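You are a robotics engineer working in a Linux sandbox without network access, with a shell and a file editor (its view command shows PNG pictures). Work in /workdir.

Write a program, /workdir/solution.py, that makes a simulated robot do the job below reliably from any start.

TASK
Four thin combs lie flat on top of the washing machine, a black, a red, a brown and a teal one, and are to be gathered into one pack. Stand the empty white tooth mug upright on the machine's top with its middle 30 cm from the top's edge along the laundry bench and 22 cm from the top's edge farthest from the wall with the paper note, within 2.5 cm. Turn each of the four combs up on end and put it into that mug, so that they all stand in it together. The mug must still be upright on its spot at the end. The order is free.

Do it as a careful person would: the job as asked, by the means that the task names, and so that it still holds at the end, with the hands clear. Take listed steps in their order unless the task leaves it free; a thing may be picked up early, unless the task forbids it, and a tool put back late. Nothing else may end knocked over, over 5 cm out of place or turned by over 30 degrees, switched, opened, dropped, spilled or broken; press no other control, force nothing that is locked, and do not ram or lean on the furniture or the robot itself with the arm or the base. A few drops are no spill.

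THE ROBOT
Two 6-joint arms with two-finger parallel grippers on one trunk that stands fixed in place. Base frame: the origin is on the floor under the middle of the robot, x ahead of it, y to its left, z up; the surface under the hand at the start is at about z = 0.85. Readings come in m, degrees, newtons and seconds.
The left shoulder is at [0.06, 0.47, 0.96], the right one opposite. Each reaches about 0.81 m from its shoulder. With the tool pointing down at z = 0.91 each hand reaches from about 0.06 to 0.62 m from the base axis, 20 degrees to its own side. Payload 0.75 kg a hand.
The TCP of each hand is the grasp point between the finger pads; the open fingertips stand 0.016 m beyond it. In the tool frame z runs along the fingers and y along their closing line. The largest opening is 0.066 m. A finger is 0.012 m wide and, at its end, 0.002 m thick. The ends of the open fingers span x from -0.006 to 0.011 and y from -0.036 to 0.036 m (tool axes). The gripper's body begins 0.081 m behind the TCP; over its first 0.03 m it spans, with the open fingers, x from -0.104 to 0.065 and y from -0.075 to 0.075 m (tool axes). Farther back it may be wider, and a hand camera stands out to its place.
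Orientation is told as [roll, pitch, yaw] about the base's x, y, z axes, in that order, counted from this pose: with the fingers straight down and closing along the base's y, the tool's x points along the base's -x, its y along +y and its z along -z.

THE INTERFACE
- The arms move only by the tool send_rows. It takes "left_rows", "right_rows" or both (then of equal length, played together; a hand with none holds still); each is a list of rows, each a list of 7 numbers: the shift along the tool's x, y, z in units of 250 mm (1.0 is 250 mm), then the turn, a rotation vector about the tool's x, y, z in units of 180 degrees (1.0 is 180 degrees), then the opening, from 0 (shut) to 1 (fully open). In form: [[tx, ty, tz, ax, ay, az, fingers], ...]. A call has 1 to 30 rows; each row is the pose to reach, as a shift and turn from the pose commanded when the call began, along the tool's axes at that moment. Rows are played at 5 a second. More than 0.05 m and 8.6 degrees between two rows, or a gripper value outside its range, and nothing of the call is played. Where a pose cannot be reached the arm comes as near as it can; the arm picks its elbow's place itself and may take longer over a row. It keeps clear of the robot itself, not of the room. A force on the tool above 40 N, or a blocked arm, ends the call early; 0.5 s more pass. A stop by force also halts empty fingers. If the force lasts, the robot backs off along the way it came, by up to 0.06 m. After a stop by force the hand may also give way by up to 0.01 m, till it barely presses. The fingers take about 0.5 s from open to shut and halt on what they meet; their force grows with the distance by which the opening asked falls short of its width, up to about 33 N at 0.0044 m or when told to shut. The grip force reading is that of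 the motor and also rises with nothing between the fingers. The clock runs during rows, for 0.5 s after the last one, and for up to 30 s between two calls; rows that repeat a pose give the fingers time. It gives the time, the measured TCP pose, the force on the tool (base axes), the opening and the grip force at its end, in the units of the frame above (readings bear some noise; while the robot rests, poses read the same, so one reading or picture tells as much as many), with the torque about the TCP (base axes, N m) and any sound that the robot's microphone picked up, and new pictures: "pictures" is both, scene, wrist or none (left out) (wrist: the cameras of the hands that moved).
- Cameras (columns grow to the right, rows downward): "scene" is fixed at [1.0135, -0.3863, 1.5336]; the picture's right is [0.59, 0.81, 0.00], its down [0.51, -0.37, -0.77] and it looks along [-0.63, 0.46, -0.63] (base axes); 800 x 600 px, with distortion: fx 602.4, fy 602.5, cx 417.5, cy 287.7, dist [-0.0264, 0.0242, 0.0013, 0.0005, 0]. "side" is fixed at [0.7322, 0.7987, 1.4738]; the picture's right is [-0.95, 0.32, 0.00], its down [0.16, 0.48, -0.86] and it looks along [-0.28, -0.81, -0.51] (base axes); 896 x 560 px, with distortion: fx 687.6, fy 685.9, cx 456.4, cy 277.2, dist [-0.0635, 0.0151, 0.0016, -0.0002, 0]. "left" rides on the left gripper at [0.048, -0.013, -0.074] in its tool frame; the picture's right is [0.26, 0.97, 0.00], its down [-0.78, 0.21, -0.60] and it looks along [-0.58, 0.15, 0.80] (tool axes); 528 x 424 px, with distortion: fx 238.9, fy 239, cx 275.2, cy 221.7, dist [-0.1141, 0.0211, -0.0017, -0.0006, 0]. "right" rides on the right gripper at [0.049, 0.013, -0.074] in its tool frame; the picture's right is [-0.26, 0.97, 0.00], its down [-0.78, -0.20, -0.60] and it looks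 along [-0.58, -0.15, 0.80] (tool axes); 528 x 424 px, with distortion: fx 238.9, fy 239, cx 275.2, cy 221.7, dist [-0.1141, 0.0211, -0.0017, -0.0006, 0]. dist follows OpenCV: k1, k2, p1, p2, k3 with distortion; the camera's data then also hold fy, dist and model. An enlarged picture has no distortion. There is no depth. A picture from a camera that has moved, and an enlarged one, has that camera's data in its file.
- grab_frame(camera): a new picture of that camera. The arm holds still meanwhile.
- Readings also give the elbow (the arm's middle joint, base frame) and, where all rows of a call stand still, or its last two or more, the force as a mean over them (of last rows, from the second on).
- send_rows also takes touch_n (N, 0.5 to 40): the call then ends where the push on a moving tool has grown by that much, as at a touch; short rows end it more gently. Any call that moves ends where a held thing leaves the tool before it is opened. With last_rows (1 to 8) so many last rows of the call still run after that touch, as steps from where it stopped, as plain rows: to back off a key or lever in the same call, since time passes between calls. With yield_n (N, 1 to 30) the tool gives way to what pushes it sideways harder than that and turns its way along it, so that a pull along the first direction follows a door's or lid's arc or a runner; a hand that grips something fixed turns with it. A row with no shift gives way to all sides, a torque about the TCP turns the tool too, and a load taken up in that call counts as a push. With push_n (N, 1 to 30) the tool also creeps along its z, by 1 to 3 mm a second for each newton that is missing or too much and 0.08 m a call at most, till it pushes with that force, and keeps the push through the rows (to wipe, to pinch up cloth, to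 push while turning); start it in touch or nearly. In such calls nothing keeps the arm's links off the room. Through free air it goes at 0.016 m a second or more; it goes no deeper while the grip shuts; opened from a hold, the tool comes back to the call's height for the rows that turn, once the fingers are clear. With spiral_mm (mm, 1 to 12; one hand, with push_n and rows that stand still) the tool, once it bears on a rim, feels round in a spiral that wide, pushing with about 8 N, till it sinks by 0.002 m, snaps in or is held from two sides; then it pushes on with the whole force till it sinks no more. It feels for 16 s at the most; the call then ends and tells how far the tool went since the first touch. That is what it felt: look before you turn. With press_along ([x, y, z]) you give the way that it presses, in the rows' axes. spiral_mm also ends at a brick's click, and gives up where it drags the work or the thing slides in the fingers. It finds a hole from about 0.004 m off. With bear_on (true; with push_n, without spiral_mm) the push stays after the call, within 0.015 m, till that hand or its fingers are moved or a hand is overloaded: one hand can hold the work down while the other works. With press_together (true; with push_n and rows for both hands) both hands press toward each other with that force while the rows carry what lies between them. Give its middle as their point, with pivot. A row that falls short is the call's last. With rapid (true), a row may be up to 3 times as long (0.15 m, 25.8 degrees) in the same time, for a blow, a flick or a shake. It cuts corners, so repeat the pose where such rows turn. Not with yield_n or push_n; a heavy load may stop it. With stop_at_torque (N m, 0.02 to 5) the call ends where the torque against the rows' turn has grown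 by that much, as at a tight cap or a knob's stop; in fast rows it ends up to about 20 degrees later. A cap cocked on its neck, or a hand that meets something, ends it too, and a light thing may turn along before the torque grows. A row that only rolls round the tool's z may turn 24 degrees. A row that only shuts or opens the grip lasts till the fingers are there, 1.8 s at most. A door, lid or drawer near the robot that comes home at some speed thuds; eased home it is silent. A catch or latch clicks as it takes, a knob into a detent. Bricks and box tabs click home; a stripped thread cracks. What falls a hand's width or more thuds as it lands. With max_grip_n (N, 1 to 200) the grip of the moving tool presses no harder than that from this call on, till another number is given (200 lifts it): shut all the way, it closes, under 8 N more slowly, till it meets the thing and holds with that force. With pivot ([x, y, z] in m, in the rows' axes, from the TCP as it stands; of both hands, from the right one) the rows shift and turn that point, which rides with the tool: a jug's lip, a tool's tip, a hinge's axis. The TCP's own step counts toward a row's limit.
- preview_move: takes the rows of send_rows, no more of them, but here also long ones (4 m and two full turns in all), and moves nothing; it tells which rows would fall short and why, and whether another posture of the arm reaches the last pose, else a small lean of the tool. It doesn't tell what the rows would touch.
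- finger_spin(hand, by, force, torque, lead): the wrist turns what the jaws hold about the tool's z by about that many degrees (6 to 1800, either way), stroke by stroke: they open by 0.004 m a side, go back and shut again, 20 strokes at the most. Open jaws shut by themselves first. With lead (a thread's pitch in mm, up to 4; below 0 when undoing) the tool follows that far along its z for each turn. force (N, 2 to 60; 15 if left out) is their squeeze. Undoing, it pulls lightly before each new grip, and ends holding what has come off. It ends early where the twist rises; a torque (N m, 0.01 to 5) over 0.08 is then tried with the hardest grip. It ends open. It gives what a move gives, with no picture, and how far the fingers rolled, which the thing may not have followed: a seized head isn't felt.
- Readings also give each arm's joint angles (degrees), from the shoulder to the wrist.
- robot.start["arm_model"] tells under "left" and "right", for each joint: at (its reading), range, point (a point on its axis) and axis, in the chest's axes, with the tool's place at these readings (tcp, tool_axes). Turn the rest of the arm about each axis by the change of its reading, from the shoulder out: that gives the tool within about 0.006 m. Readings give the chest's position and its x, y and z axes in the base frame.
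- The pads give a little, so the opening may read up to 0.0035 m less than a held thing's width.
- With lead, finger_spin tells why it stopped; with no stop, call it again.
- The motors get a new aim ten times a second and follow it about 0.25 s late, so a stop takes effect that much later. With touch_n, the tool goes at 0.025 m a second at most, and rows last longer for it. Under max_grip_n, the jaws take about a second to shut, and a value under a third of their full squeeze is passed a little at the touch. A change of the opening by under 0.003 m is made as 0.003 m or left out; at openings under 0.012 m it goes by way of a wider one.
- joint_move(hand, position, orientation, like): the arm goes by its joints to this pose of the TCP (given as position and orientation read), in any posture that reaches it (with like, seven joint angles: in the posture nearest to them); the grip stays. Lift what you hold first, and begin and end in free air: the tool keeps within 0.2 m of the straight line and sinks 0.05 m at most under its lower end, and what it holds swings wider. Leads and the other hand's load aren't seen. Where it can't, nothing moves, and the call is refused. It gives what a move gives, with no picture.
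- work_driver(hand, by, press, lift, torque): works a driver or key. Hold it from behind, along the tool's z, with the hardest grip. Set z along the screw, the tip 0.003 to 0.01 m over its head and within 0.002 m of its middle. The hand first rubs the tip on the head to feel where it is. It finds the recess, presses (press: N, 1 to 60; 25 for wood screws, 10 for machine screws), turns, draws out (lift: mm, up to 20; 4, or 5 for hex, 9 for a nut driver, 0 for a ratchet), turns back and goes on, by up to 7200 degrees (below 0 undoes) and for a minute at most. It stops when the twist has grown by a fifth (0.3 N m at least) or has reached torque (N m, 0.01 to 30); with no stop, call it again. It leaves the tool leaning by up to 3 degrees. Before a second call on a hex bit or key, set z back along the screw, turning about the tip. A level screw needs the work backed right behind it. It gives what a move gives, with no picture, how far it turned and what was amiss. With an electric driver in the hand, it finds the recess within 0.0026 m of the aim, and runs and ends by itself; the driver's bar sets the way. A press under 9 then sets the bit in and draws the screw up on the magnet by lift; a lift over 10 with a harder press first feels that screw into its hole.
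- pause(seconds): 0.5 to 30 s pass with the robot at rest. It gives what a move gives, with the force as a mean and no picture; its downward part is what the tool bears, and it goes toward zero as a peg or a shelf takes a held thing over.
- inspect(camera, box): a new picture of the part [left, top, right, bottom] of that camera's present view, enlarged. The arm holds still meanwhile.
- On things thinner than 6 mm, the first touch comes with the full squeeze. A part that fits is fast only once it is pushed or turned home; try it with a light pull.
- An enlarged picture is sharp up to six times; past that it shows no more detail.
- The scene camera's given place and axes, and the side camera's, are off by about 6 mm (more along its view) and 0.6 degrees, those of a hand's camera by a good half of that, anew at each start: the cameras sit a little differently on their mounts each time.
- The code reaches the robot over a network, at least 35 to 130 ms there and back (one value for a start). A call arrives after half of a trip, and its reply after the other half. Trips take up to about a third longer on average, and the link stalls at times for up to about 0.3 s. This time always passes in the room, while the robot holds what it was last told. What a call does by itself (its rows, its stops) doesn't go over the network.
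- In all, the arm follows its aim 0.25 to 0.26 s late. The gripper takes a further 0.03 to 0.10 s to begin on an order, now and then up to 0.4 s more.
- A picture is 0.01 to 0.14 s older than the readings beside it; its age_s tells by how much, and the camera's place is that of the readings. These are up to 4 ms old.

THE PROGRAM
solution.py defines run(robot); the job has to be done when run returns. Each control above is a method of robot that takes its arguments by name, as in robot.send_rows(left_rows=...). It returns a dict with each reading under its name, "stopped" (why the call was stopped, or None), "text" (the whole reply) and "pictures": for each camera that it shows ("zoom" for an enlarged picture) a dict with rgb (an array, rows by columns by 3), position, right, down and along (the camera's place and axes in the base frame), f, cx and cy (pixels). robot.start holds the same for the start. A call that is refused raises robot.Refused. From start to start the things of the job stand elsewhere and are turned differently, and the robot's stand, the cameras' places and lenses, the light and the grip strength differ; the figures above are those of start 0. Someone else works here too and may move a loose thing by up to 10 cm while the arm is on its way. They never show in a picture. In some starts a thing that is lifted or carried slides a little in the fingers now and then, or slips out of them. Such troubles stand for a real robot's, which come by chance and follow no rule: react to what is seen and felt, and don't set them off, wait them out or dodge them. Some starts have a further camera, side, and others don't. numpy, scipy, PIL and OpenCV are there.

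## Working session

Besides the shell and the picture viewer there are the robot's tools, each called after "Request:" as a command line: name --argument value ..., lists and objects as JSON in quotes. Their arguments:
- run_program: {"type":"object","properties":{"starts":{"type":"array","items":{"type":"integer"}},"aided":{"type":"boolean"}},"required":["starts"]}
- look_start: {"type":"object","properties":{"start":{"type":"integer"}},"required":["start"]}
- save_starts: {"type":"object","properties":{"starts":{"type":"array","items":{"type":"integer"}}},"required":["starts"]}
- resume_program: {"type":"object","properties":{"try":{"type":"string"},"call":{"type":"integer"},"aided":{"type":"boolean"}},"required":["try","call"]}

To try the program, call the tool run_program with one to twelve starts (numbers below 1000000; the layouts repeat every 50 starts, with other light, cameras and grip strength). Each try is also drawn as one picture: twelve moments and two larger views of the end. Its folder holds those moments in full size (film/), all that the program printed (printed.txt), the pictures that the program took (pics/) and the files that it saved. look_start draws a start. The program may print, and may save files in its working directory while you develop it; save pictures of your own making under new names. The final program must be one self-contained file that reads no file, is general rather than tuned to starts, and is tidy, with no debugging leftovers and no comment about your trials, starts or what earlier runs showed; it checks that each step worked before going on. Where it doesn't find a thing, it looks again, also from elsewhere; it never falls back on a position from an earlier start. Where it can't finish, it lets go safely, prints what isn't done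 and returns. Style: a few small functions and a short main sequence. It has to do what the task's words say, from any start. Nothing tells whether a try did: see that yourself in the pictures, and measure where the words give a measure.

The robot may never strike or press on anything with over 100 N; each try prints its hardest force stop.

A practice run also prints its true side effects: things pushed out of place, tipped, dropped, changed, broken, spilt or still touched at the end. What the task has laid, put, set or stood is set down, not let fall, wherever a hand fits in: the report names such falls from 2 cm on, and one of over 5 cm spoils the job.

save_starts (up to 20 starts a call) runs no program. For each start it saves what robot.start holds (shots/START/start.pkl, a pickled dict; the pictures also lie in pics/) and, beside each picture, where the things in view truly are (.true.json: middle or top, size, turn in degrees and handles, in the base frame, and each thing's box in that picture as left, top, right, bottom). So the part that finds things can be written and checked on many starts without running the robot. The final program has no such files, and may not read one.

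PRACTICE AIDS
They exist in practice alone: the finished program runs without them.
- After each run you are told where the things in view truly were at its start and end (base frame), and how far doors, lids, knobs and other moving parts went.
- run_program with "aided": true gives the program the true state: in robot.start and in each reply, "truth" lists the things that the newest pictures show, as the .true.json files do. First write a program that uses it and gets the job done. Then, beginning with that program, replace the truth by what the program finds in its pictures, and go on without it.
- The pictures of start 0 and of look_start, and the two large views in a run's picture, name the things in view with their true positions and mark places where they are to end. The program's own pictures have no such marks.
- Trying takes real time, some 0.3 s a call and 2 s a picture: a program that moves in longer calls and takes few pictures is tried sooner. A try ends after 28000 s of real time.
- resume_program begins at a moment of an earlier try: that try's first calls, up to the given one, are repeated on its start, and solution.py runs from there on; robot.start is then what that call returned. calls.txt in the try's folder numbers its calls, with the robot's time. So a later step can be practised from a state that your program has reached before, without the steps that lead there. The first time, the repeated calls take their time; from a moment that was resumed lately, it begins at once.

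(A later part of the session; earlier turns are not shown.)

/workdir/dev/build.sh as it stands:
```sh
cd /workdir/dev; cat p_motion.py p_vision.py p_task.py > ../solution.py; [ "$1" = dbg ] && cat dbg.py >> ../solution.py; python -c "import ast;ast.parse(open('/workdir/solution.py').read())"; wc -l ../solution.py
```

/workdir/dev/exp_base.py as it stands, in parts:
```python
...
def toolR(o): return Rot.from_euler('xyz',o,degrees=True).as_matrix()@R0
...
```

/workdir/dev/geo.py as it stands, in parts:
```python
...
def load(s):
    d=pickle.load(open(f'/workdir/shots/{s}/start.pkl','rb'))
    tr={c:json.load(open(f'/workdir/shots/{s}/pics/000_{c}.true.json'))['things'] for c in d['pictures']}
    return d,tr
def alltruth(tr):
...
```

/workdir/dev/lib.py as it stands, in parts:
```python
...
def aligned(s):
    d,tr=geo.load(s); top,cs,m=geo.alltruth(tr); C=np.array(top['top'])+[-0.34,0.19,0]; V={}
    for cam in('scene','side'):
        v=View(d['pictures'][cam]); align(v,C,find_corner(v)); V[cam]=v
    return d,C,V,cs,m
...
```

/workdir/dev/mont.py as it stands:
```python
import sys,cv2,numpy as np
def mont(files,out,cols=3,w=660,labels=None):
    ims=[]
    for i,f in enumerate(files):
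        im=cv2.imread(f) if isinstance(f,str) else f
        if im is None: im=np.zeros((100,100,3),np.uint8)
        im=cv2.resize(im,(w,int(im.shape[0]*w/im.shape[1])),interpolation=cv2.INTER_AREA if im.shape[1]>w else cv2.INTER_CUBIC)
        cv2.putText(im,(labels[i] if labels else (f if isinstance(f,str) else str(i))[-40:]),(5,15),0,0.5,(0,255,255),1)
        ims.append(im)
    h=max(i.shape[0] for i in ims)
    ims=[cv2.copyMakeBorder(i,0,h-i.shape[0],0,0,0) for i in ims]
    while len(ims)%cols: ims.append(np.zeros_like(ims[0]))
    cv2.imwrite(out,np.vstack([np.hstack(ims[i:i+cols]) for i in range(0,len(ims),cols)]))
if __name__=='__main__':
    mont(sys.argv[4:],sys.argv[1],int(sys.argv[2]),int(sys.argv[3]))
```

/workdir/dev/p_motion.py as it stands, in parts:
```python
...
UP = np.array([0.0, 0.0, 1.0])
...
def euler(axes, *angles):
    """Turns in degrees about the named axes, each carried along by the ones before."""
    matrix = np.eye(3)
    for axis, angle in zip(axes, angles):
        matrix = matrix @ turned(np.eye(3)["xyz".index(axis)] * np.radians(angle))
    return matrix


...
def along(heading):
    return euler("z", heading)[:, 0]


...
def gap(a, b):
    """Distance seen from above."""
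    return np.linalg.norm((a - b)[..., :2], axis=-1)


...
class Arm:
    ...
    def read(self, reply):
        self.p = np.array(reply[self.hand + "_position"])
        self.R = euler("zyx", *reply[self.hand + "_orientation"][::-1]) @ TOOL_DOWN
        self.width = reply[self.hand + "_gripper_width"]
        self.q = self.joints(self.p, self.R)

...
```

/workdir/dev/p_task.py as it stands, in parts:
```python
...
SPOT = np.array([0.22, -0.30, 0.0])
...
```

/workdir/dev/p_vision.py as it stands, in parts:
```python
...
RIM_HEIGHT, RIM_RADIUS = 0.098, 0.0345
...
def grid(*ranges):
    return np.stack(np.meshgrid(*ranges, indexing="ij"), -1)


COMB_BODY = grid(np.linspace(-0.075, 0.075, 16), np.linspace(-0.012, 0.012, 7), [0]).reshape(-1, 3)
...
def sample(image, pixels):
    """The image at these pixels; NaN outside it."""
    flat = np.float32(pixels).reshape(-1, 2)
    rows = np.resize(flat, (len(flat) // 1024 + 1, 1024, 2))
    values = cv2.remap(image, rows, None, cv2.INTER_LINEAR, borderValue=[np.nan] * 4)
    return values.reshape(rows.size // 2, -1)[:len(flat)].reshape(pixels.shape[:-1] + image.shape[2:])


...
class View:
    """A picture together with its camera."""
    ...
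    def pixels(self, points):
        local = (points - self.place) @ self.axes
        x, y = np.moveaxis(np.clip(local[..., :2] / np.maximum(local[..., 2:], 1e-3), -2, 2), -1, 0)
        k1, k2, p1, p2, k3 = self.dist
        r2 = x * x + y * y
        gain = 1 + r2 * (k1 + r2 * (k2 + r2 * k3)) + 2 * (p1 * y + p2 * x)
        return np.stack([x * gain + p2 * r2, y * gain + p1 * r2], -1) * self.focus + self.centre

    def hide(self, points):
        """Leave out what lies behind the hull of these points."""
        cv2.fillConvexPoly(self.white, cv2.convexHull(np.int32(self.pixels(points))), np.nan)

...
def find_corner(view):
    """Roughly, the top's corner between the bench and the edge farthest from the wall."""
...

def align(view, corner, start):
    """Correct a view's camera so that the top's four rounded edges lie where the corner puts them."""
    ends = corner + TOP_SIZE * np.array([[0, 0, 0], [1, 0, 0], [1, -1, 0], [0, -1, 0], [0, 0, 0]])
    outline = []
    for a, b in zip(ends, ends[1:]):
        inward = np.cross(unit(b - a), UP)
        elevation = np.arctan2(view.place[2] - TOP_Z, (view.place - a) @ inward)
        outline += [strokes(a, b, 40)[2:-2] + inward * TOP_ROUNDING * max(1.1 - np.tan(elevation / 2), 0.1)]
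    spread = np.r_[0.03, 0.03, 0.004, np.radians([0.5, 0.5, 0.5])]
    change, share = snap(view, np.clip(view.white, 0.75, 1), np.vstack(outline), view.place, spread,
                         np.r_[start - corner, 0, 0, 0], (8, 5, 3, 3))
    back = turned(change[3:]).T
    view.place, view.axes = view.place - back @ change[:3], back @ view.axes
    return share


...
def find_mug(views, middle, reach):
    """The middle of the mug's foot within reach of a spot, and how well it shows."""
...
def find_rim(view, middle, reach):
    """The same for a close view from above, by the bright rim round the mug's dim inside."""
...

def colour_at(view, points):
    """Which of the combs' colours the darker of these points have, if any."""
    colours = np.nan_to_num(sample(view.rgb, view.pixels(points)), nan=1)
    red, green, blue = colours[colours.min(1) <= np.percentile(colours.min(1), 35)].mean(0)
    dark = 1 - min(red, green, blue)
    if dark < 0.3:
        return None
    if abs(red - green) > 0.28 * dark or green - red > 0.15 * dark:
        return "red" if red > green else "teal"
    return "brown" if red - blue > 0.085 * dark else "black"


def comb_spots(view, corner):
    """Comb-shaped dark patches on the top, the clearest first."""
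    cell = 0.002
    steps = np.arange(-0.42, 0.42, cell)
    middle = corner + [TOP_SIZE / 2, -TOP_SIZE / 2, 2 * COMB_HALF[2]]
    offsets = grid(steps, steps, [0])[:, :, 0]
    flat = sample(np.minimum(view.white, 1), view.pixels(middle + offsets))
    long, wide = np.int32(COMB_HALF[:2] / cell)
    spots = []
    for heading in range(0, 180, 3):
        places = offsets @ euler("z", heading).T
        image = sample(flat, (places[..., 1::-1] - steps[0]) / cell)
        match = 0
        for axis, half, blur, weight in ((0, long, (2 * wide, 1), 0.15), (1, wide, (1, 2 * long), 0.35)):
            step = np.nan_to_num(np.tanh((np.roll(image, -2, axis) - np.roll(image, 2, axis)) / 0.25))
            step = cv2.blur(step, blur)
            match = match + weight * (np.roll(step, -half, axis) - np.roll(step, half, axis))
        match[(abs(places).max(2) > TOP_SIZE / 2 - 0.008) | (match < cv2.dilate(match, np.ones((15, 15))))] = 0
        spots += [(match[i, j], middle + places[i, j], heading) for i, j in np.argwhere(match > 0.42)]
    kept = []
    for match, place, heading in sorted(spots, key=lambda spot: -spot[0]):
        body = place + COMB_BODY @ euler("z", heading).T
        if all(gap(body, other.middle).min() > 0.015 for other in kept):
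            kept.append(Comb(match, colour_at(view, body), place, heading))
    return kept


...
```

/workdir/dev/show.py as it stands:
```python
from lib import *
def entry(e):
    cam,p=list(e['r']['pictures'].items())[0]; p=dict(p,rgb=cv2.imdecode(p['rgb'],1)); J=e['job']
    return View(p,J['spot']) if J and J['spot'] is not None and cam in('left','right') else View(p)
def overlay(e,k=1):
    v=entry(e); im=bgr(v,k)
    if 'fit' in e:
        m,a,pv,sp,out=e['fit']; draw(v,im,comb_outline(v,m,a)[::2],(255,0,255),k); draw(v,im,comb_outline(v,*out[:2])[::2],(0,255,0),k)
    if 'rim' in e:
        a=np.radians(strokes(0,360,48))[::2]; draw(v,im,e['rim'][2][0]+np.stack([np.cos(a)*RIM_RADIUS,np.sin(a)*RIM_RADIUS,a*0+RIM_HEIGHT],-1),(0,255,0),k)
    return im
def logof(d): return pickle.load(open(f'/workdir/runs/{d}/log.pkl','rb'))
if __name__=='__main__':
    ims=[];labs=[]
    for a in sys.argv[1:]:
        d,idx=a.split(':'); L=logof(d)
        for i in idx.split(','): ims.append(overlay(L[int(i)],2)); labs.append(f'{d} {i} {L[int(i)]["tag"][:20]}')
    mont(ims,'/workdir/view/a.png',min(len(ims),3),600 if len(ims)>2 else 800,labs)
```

```bash
cd /workdir/dev; cat > t_col2.py <<'E'
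from lib import *
import os
if not os.path.exists('cols.pkl'):
    out=[]
    for s in range(50):
        d,C,V,cs,m=aligned(s)
        for cam,v in V.items():
            for c in comb_spots(v,C):
                k=[i for i,t in enumerate(cs) if gap(np.array(t['centre']),c.middle)<0.015]
                pts=c.middle+COMB_BODY@euler('z',c.heading).T
                out.append((s,cam,('teal','brown','red','black')[k[0]] if k else None,c.match,c.middle-C,np.nan_to_num(sample(v.rgb,v.pixels(pts)),nan=1)))
    pickle.dump(out,open('cols.pkl','wb'))
out=pickle.load(open('cols.pkl','rb'))
for pct in (35,60):
    print('pct',pct)
    for name in ('teal','brown','red','black',None):
        F=[]
        for s,cam,n,ma,p,c in out:
            if n==name:
                r,g,b=np.median(c[c.min(1)<=np.percentile(c.min(1),pct)],0); dark=1-min(r,g,b); F.append((dark,(r-g)/dark,(r-b)/dark,r/g,ma))
        F=np.array(F); print(str(name).ljust(6),len(F),' '.join(f'{t} {np.percentile(F[:,i],[0,2,50,98,100]).round(2)}' for i,t in enumerate(('dark','rg','rb','r/g','match'))))
print([(s,cam[:2],round(float(ma),2),p[:2].round(2).tolist()) for s,cam,n,ma,p,c in out if n is None and ma>0.53])
E
time python t_col2.py
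```

```text
pct 35
teal   100 dark [0.49 0.6  0.91 0.98 0.99] rg [-0.62 -0.61 -0.52 -0.32 -0.29] rb [-0.6  -0.59 -0.51 -0.31 -0.27] r/g [0.02 0.03 0.16 0.63 0.74] match [0.62 0.74 0.97 0.99 1.  ]
brown  99 dark [0.44 0.52 0.75 0.87 0.88] rg [0.05 0.06 0.14 0.24 0.25] rb [0.1  0.11 0.2  0.35 0.37] r/g [1.06 1.08 1.39 1.59 1.63] match [0.47 0.51 0.95 0.99 0.99]
red    100 dark [0.46 0.49 0.71 0.84 0.85] rg [0.31 0.35 0.44 0.69 0.72] rb [0.31 0.34 0.44 0.68 0.72] r/g [1.35 1.41 2.16 3.43 3.65] match [0.61 0.77 0.93 0.98 0.98]
black  100 dark [0.4  0.5  0.71 0.84 0.87] rg [-0.01 -0.01  0.    0.02  0.04] rb [-0.02 -0.02  0.    0.03  0.04] r/g [0.96 0.98 1.01 1.04 1.07] match [0.61 0.66 0.91 0.97 0.99]
None   150 dark [0.32 0.36 0.61 0.89 0.94] rg [-0.28 -0.23  0.02  0.42  0.51] rb [-0.44 -0.28  0.04  0.42  0.52] r/g [0.38 0.51 1.02 2.15 3.08] match [0.42 0.42 0.45 0.57 0.64]
pct 60
teal   100 dark [0.42 0.55 0.8  0.97 0.97] rg [-0.54 -0.53 -0.42 -0.28 -0.22] rb [-0.52 -0.51 -0.41 -0.27 -0.18] r/g [0.06 0.07 0.37 0.75 0.8 ] match [0.62 0.74 0.97 0.99 1.  ]
brown  99 dark [0.37 0.48 0.71 0.85 0.87] rg [0.03 0.07 0.14 0.21 0.22] rb [0.07 0.13 0.2  0.31 0.33] r/g [1.04 1.08 1.33 1.57 1.6 ] match [0.47 0.51 0.95 0.99 0.99]
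red    100 dark [0.39 0.44 0.69 0.82 0.83] rg [0.34 0.37 0.45 0.65 0.66] rb [0.33 0.36 0.44 0.65 0.65] r/g [1.33 1.37 1.99 2.99 3.21] match [0.61 0.77 0.93 0.98 0.98]
black  100 dark [0.35 0.43 0.68 0.83 0.86] rg [-0.02 -0.01  0.    0.03  0.03] rb [-0.04 -0.03  0.    0.03  0.04] r/g [0.96 0.98 1.01 1.04 1.05] match [0.61 0.66 0.91 0.97 0.99]
None   150 dark [0.29 0.32 0.53 0.87 0.9 ] rg [-0.2  -0.17  0.02  0.42  0.5 ] rb [-0.4  -0.26  0.06  0.42  0.51] r/g [0.6  0.75 1.03 1.75 2.37] match [0.42 0.42 0.45 0.57 0.64]
[(0, 'si', 0.64, [0.21, -0.4]), (4, 'sc', 0.61, [0.42, -0.28]), (6, 'si', 0.54, [0.41, -0.29]), (9, 'sc', 0.54, [0.42, -0.29]), (11, 'sc', 0.54, [0.42, -0.28]), (17, 'sc', 0.59, [0.42, -0.28]), (25, 'si', 0.55, [0.42, -0.28]), (30, 'sc', 0.54, [0.41, -0.29]), (31, 'sc', 0.55, [0.42, -0.28]), (35, 'si', 0.56, [0.42, -0.28]), (43, 'sc', 0.57, [0.42, -0.28]), (47, 'si', 0.54, [0.04, -0.54])]
real	1m18.172s
user	1m19.579s
sys	0m1.969s
```

```bash
cd /workdir/dev; python - <<'E'
s=open('p_vision.py').read()
a=s.index('def colour_at('); b=s.index('def comb_spots(')
s=s[:a]+'''def colour_at(view, points):
    """Which of the combs' colours the darker of these points have, if any."""
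    colours = np.nan_to_num(sample(view.rgb, view.pixels(points)), nan=1)
    red, green, blue = np.median(colours[colours.min(1) <= np.percentile(colours.min(1), 60)], 0)
    dark = 1 - min(red, green, blue)
    if dark < 0.3:
        return None
    if red - green > min(0.28 * dark, 1.1 * green):
        return "red"
    return "teal" if green - red > 0.15 * dark else "brown" if red - blue > 0.06 * dark else "black"


'''+s[b:]
s=s.replace('''def align(view, corner, start):
    """Correct a view's camera so that the top's four rounded edges lie where the corner puts them."""''','''def align(view, corner, start, shift=0.03, turn=0.5):
    """Correct a camera, off by about this shift and turn, so that the top's rounded edges fit the corner."""''')
s=s.replace('''    spread = np.r_[0.03, 0.03, 0.004, np.radians([0.5, 0.5, 0.5])]
''','''    spread = np.r_[shift, shift, 0.004, np.radians([turn] * 3)]
''').replace("np.r_[start - corner, 0, 0, 0], (8, 5, 3, 3))","np.r_[start - corner, 0, 0, 0], (max(8, 6 * turn), 8, 5, 3, 3))")
open('p_vision.py','w').write(s)
E
cat > t_wrist.py <<'E'
from lib import *
E0=[];E1=[];ims=[]
for s in range(0,50,2):
    d,tr=geo.load(s); top,cs,m=geo.alltruth(tr); C=np.array(top['top'])+[-0.34,0.19,0]; out=''
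    for cam in('left','right'):
        for al,E in((0,E0),(1,E1)):
            v=View(d['pictures'][cam])
            if al: align(v,C,C,0.006,2.5)
            sp=[c for c in comb_spots(v,C) if c.match>0.5]
            good=[]
            for c in sp:
                e=gap(np.array(cs[('teal','brown','red','black').index(c.colour)]['centre']),c.middle) if c.colour else 9
                if e<0.05: E.append(e); good.append(f'{c.colour[:3]}{c.match:.2f}/{e*1000:.0f}')
                elif c.match>0.6 and al: good.append(f'!{c.colour}{c.match:.2f}')
            if al:
                f,ma=find_mug([v],C+SPOT,0.26); out+=f' {cam[0]}: '+' '.join(good)+f' mug{ma:.2f}/{gap(f,np.array(m["centre"]))*1000:.0f} |'
    print(s,out)
print(np.percentile(E0,[50,90,100]),len(E0),np.percentile(E1,[50,90,100]),len(E1))
E
time python t_wrist.py
```

```text
0  l: red0.97/4 bla0.97/3 mug0.41/251 | r: tea0.98/4 bro0.97/4 mug0.40/348 |
2  l: bla0.98/1 red0.98/1 mug0.42/281 | r: tea0.97/4 bro0.95/3 mug0.50/284 |
4  l: red0.98/2 bla0.90/0 mug0.47/3 | r: tea0.98/4 bro0.97/4 mug0.50/321 |
6  l: red0.99/3 bla0.96/2 mug0.44/4 | r: tea0.99/3 bro0.98/2 mug0.41/252 |
8  l: red0.97/1 bla0.80/1 tea0.58/6 mug0.48/14 | r: bro0.97/4 tea0.96/4 mug0.47/303 |
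10  l: red0.96/5 bla0.74/5 tea0.64/6 mug0.47/73 | r: tea0.98/4 bro0.97/5 bla0.59/6 mug0.51/7 |
12  l: red0.98/1 bla0.76/1 mug0.49/2 | r: tea0.94/7 bro0.93/12 mug0.58/16 |
14  l: red0.96/2 bla0.67/4 tea0.59/7 mug0.61/4 | r: tea0.98/4 bro0.97/3 mug0.47/288 |
16  l: red0.97/2 bla0.74/1 mug0.43/94 | r: !teal0.97 !brown0.97 mug0.64/48 |
18  l: bla0.98/2 red0.98/2 tea0.61/6 mug0.57/3 | r: tea0.97/4 bro0.82/2 mug0.48/278 |
20  l: red0.97/3 bla0.97/0 mug0.46/5 | r: tea0.98/5 bro0.97/5 mug0.84/5 |
22  l: red0.94/1 bla0.85/2 mug0.45/288 | r: tea0.98/4 bro0.97/4 mug0.53/293 |
24  l: red0.98/4 bla0.92/4 mug0.41/198 | r: tea0.98/2 bro0.98/2 mug0.50/283 |
26  l: bla0.98/1 red0.97/2 mug0.76/2 | r: tea0.99/3 bro0.98/4 mug0.61/2 |
28  l: red0.98/2 bla0.93/1 mug0.41/267 | r: tea0.98/4 bro0.97/3 bla0.54/5 mug0.51/260 |
30  l: bla0.99/1 red0.98/2 mug0.48/261 | r: tea0.98/4 bro0.98/4 mug0.75/4 |
32  l: bla0.98/1 red0.95/2 bro0.51/15 mug0.45/3 | r: tea0.98/4 bro0.94/2 mug0.48/6 |
34  l: red0.98/3 bla0.95/1 mug0.46/311 | r: bro0.94/2 tea0.94/2 mug0.49/299 |
36  l: red0.98/2 bla0.97/3 mug0.39/292 | r: tea0.97/3 bro0.95/4 bla0.65/6 mug0.47/8 |
38  l: bla0.98/2 red0.96/1 mug0.43/330 | r: tea0.98/4 bro0.98/4 mug0.48/324 |
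40  l: red0.99/2 bla0.99/2 mug0.47/274 | r: tea0.98/4 bro0.98/3 mug0.63/1 |
42  l: red0.97/1 bla0.95/1 tea0.75/6 mug0.83/2 | r: tea0.98/4 bro0.97/3 mug0.50/1 |
44  l: bla0.97/2 red0.97/1 mug0.39/236 | r: tea0.98/5 bro0.97/4 red0.69/5 mug0.41/127 |
46  l: red0.99/2 bla0.99/1 mug0.61/2 | r: tea0.97/4 bro0.97/3 mug0.48/331 |
48  l: bla0.98/2 red0.97/1 mug0.47/108 | r: tea0.98/4 bro0.98/5 mug0.79/2 |
[0.016 0.031 0.049] 107 [0.003 0.005 0.015] 108
real	1m25.880s
user	1m24.402s
sys	0m4.948s
```

```bash
cd /workdir/dev; cat > t_full.py <<'E'
from show import *
for d in sys.argv[1:]:
    L=[e for e in logof(d) if e['tag'].startswith('survey')]; out={}; done=set()
    C=L[-1]['job']['spot']-SPOT
    for e in L:
        cam=list(e['r']['pictures'])[0]; k=(cam,len(e['inside']))
        if k in done or k[1]==0: continue
        done.add(k); v=entry(e); sh=align(v,C,find_corner(v)); f,ma=find_mug([v],C+SPOT,0.26)
        fp=[f'{c.colour}{c.match:.2f}' for c in comb_spots(v,C) if c.match>0.55 and (c.colour in e['inside'])]
        out.setdefault(cam,[]).append(f'{ma:.2f}/{gap(f,e["job"]["mug"])*1000:.0f}'+''.join(fp))
    print(d,out)
E
python t_full.py 009_start0 010_start1 010_start2 010_start4 010_start6
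```

```text
009_start0 {'scene': ['0.73/2', '0.74/5', '0.71/1', '0.71/1'], 'side': ['0.68/1', '0.63/3', '0.69/2brown0.69', '0.74/2black0.74']}
010_start1 {'scene': ['0.73/2', '0.70/1', '0.72/3', '0.69/1black0.66'], 'side': ['0.79/3', '0.79/4', '0.75/2', '0.76/4brown0.69']}
010_start2 {'scene': ['0.75/5', '0.75/3', '0.73/0black0.55', '0.72/4black0.61'], 'side': ['0.79/1', '0.76/3', '0.75/2', '0.74/2black0.64']}
010_start4 {'scene': ['0.81/1', '0.78/1', '0.77/2', '0.75/1brown0.60black0.56'], 'side': ['0.68/2', '0.66/1', '0.70/1teal0.75', '0.74/0brown0.74']}
010_start6 {'scene': ['0.78/2', '0.77/2', '0.77/4', '0.75/1'], 'side': ['0.75/4', '0.75/4', '0.71/0', '0.75/3']}
```

```bash
cd /workdir/dev; cat > t_rim2.py <<'E'
from show import *
rng=np.random.default_rng(0); ims=[];labs=[]; S={}
for d in sys.argv[1:]:
    for i,e in enumerate(logof(d)):
        if 'rim' not in e: continue
        v=entry(e); mid,reach,(f,ma)=e['rim']; kind=e['tag'].split('<')[1]+str(reach)
        if 'stand' in kind:
            L=logof(d)[i-1]; h='left' if 'left' in e['r']['pictures'] else 'right'
            m,a,_=L['fit'][4]; p0,R0=np.array(L['r'][h+'_position']),geo.toolR(L['r'][h+'_orientation']); p1,R1=np.array(e['r'][h+'_position']),geo.toolR(e['r'][h+'_orientation'])
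            v.hide(p1+((m+COMB_BODY*[1.15,1.6,1]@a.T)-p0)@R0@R1.T)
        false=[find_rim(v,f+(reach*1.42+rng.uniform(0.008,0.05))*along(rng.uniform(0,360)),reach)[1] for k in range(6 if reach<0.02 else 2)]
        S.setdefault(kind,[]).append((ma,max(false)))
        if kind=='move_mug0.014' or ('stand' in kind and ma<0.46): ims.append(overlay(e)); labs.append(f'{d} {ma:.2f}')
for k,x in S.items(): x=np.array(x); print(k,'true',np.sort(x[:,0])[:8].round(2),'false',np.sort(x[:,1])[::-1][:8].round(2))
mont(ims[:12],'/workdir/view/a.png',4,420,labs[:12])
E
python t_rim2.py 009_start0 010_start1 010_start2 010_start4 010_start6
```

```text
move_mug0.035 true [0.6  0.73 0.75 0.77 0.77 0.82 0.89] false [0.36 0.32 0.3  0.22 0.22 0.21 0.21]
move_mug0.014 true [0.36 0.42 0.49 0.5  0.52 0.62 0.7 ] false [0.35 0.34 0.31 0.29 0.22 0.2  0.17]
sight_spot0.035 true [0.79 0.83 0.93 1.02 1.13] false [0.27 0.26 0.23 0.19 0.18]
stand_comb0.014 true [0.37 0.42 0.42 0.45 0.47 0.47 0.5  0.5 ] false [0.21 0.2  0.19 0.18 0.18 0.18 0.17 0.17]
```

View /workdir/view/a.png

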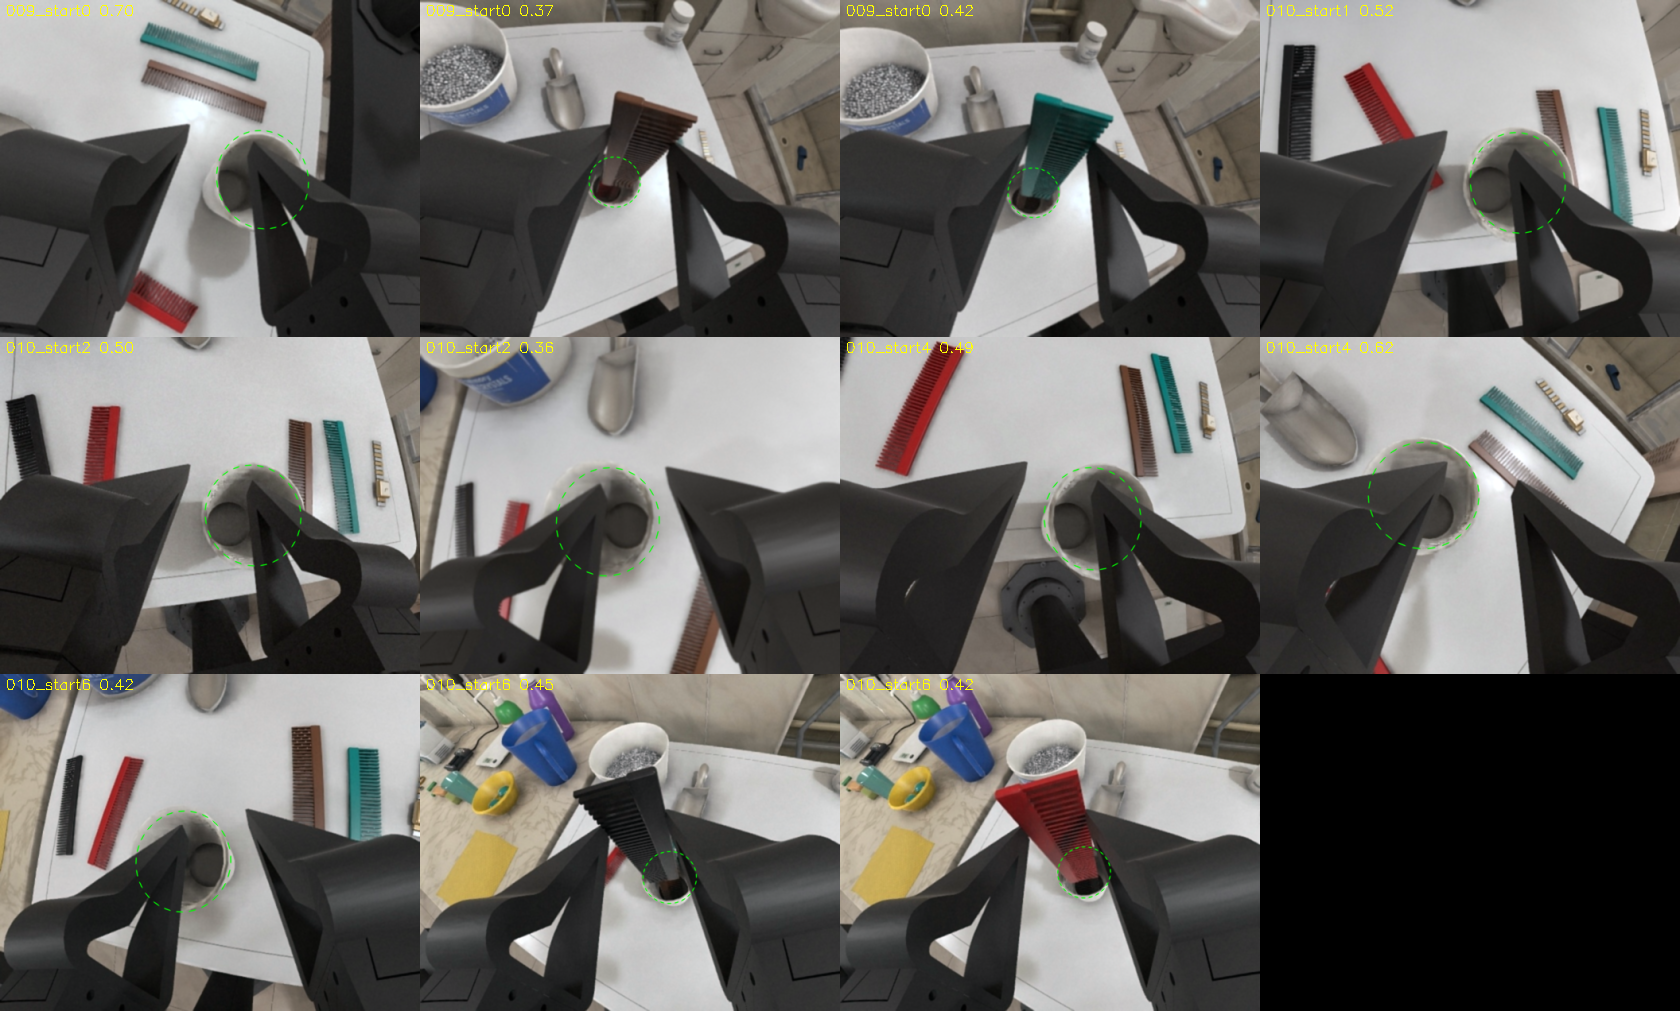

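```bash
cd /workdir/dev; python - <<'E'
from show import *
print(geo.alltruth(geo.load(0)[1])[2])
ring=np.array([along(h) for h in range(0,360,6)])
for d in '009_start0 010_start1 010_start2 010_start4 010_start6'.split():
    out=d
    for e in logof(d):
        if 'rim' in e and 'stand' not in e['tag']:
            v=entry(e); f=e['rim'][2][0]; best=(0,)
            for r in np.arange(0.032,0.041,0.0005):
                st=np.arange(-0.006,0.0061,0.001); feet=f+grid(st,st,[0.098]).reshape(-1,3)
                a,b,c=(sample(v.white,v.pixels(feet[:,None]+ring*(r+k))) for k in(-0.003,0,0.003))
                m=np.nan_to_num((np.tanh((b-a)/.15)+.5*np.tanh((b-c)/.15))*(np.minimum(a,c)>0.4)).mean(1).max()
                best=max(best,(m,r))
            out+=f' | h{(v.place[2]-0.948)*1000:.0f} r{best[1]*1000:.1f} {best[0]:.2f}'
    print(out)
E
```

```text
{'name': 'tooth mug', 'centre': [0.392, 0.061, 0.899], 'size': [0.074, 0.07, 0.098], 'yaw': 72.0, 'tilt': 0, 'foot_top_z': [0.85, 0.948], 'box': [491, 292, 544, 374]}
009_start0 | h208 r34.5 0.78 | h121 r33.5 0.59 | h239 r37.0 0.87
010_start1 | h209 r37.5 0.80 | h121 r38.0 0.56 | h240 r34.0 1.09
010_start2 | h209 r36.0 0.62 | h120 r36.0 0.48 | h210 r36.0 0.73 | h113 r38.5 0.44 | h243 r35.5 0.77
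010_start4 | h209 r37.5 0.79 | h119 r38.5 0.56 | h211 r36.0 0.59 | h120 r36.5 0.62 | h240 r36.5 1.00
010_start6 | h210 r35.0 0.74 | h121 r38.0 0.45 | h242 r35.0 0.79
```

```bash
cd /workdir/dev; cat > t_rim3.py <<'E'
from show import *
ring = np.array([along(heading) for heading in range(0, 360, 6)])
def fr(view, middle, reach, rad, dark, wo, gain):
    for cell in (0.002, 0.0005):
        steps = np.arange(-reach, reach + 1e-6, cell)
        shifts = grid(steps, steps, np.linspace(-0.012, 0.012, 7)).reshape(-1, 3)
        inner, rim, outer = (sample(view.white, view.pixels(middle + shifts[:, None] + RIM_HEIGHT * UP + radius * ring)) for radius in rad + np.array([-0.0033, 0, 0.0033]))
        ridge = (np.tanh((rim - inner) / gain) + wo * np.tanh((rim - outer) / gain)) * np.clip(5 * rim - 3, 0, 1)*(inner>dark)
        match = np.nan_to_num(ridge).mean(1) - 200 * shifts[:, 2] ** 2
        middle, reach = middle + shifts[np.argmax(match)] * [1, 1, 0], 0.003
    return middle, match.max()
C=[]; rng=np.random.default_rng(0)
for d in sys.argv[1:]:
    LL=logof(d)
    for i,e in enumerate(LL):
        if 'rim' not in e: continue
        v=entry(e); mid,reach,(f,ma)=e['rim']; kind=e['tag'].split('<')[1]+str(reach)
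        if reach>0.02: continue
        if 'stand' in kind:
            L=LL[i-1]; h='left' if 'left' in e['r']['pictures'] else 'right'
            m,a,_=L['fit'][4]; p0,R0=np.array(L['r'][h+'_position']),geo.toolR(L['r'][h+'_orientation']); p1,R1=np.array(e['r'][h+'_position']),geo.toolR(e['r'][h+'_orientation'])
            v.hide(p1+((m+COMB_BODY*[1.15,1.6,1]@a.T)-p0)@R0@R1.T)
        C.append((kind,v,mid,f,[f+rng.uniform(0.03,0.07)*along(rng.uniform(0,360)) for k in range(5)]))
for par in ((0.0355,0,.5,.15),(0.0355,.33,.5,.15),(0.0355,.33,.5,.08),(0.0355,.33,1,.08),(0.0355,.33,0,.1),(0.0355,.2,1,.05)):
    S={}
    for kind,v,mid,f,wr in C:
        g,ma=fr(v,mid,0.012,*par); S.setdefault(kind,[]).append((ma,max(fr(v,w,0.012,*par)[1] for w in wr),gap(g,f)*1000))
    print(par,*[f'{k[:5]} true {np.sort(np.array(x)[:,0])[:3].round(2)} false {np.sort(np.array(x)[:,1])[::-1][:3].round(2)} d{np.array(x)[:,2].max():.1f}' for k,x in S.items()])
E
python t_rim3.py 009_start0 010_start1 010_start2 010_start4 010_start6
```

```text
(0.0355, 0, 0.5, 0.15) move_ true [0.44 0.47 0.51] false [0.3  0.29 0.26] d1.8 stand true [0.38 0.42 0.44] false [0.24 0.2  0.19] d2.1
(0.0355, 0.33, 0.5, 0.15) move_ true [0.44 0.45 0.51] false [0.27 0.26 0.22] d1.8 stand true [0.34 0.39 0.41] false [0.24 0.2  0.18] d2.8
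(0.0355, 0.33, 0.5, 0.08) move_ true [0.5  0.53 0.56] false [0.3  0.29 0.25] d1.8 stand true [0.35 0.39 0.45] false [0.28 0.24 0.22] d1.6
(0.0355, 0.33, 1, 0.08) move_ true [0.4  0.52 0.61] false [0.36 0.33 0.31] d2.2 stand true [0.35 0.42 0.54] false [0.34 0.33 0.32] d1.8
(0.0355, 0.33, 0, 0.1) move_ true [0.51 0.53 0.56] false [0.31 0.28 0.25] d2.5 stand true [0.35 0.35 0.35] false [0.27 0.26 0.25] d2.8
(0.0355, 0.2, 1, 0.05) move_ true [0.39 0.54 0.66] false [0.4  0.36 0.36] d2.2 stand true [0.4  0.46 0.56] false [0.39 0.37 0.35] d2.1
```

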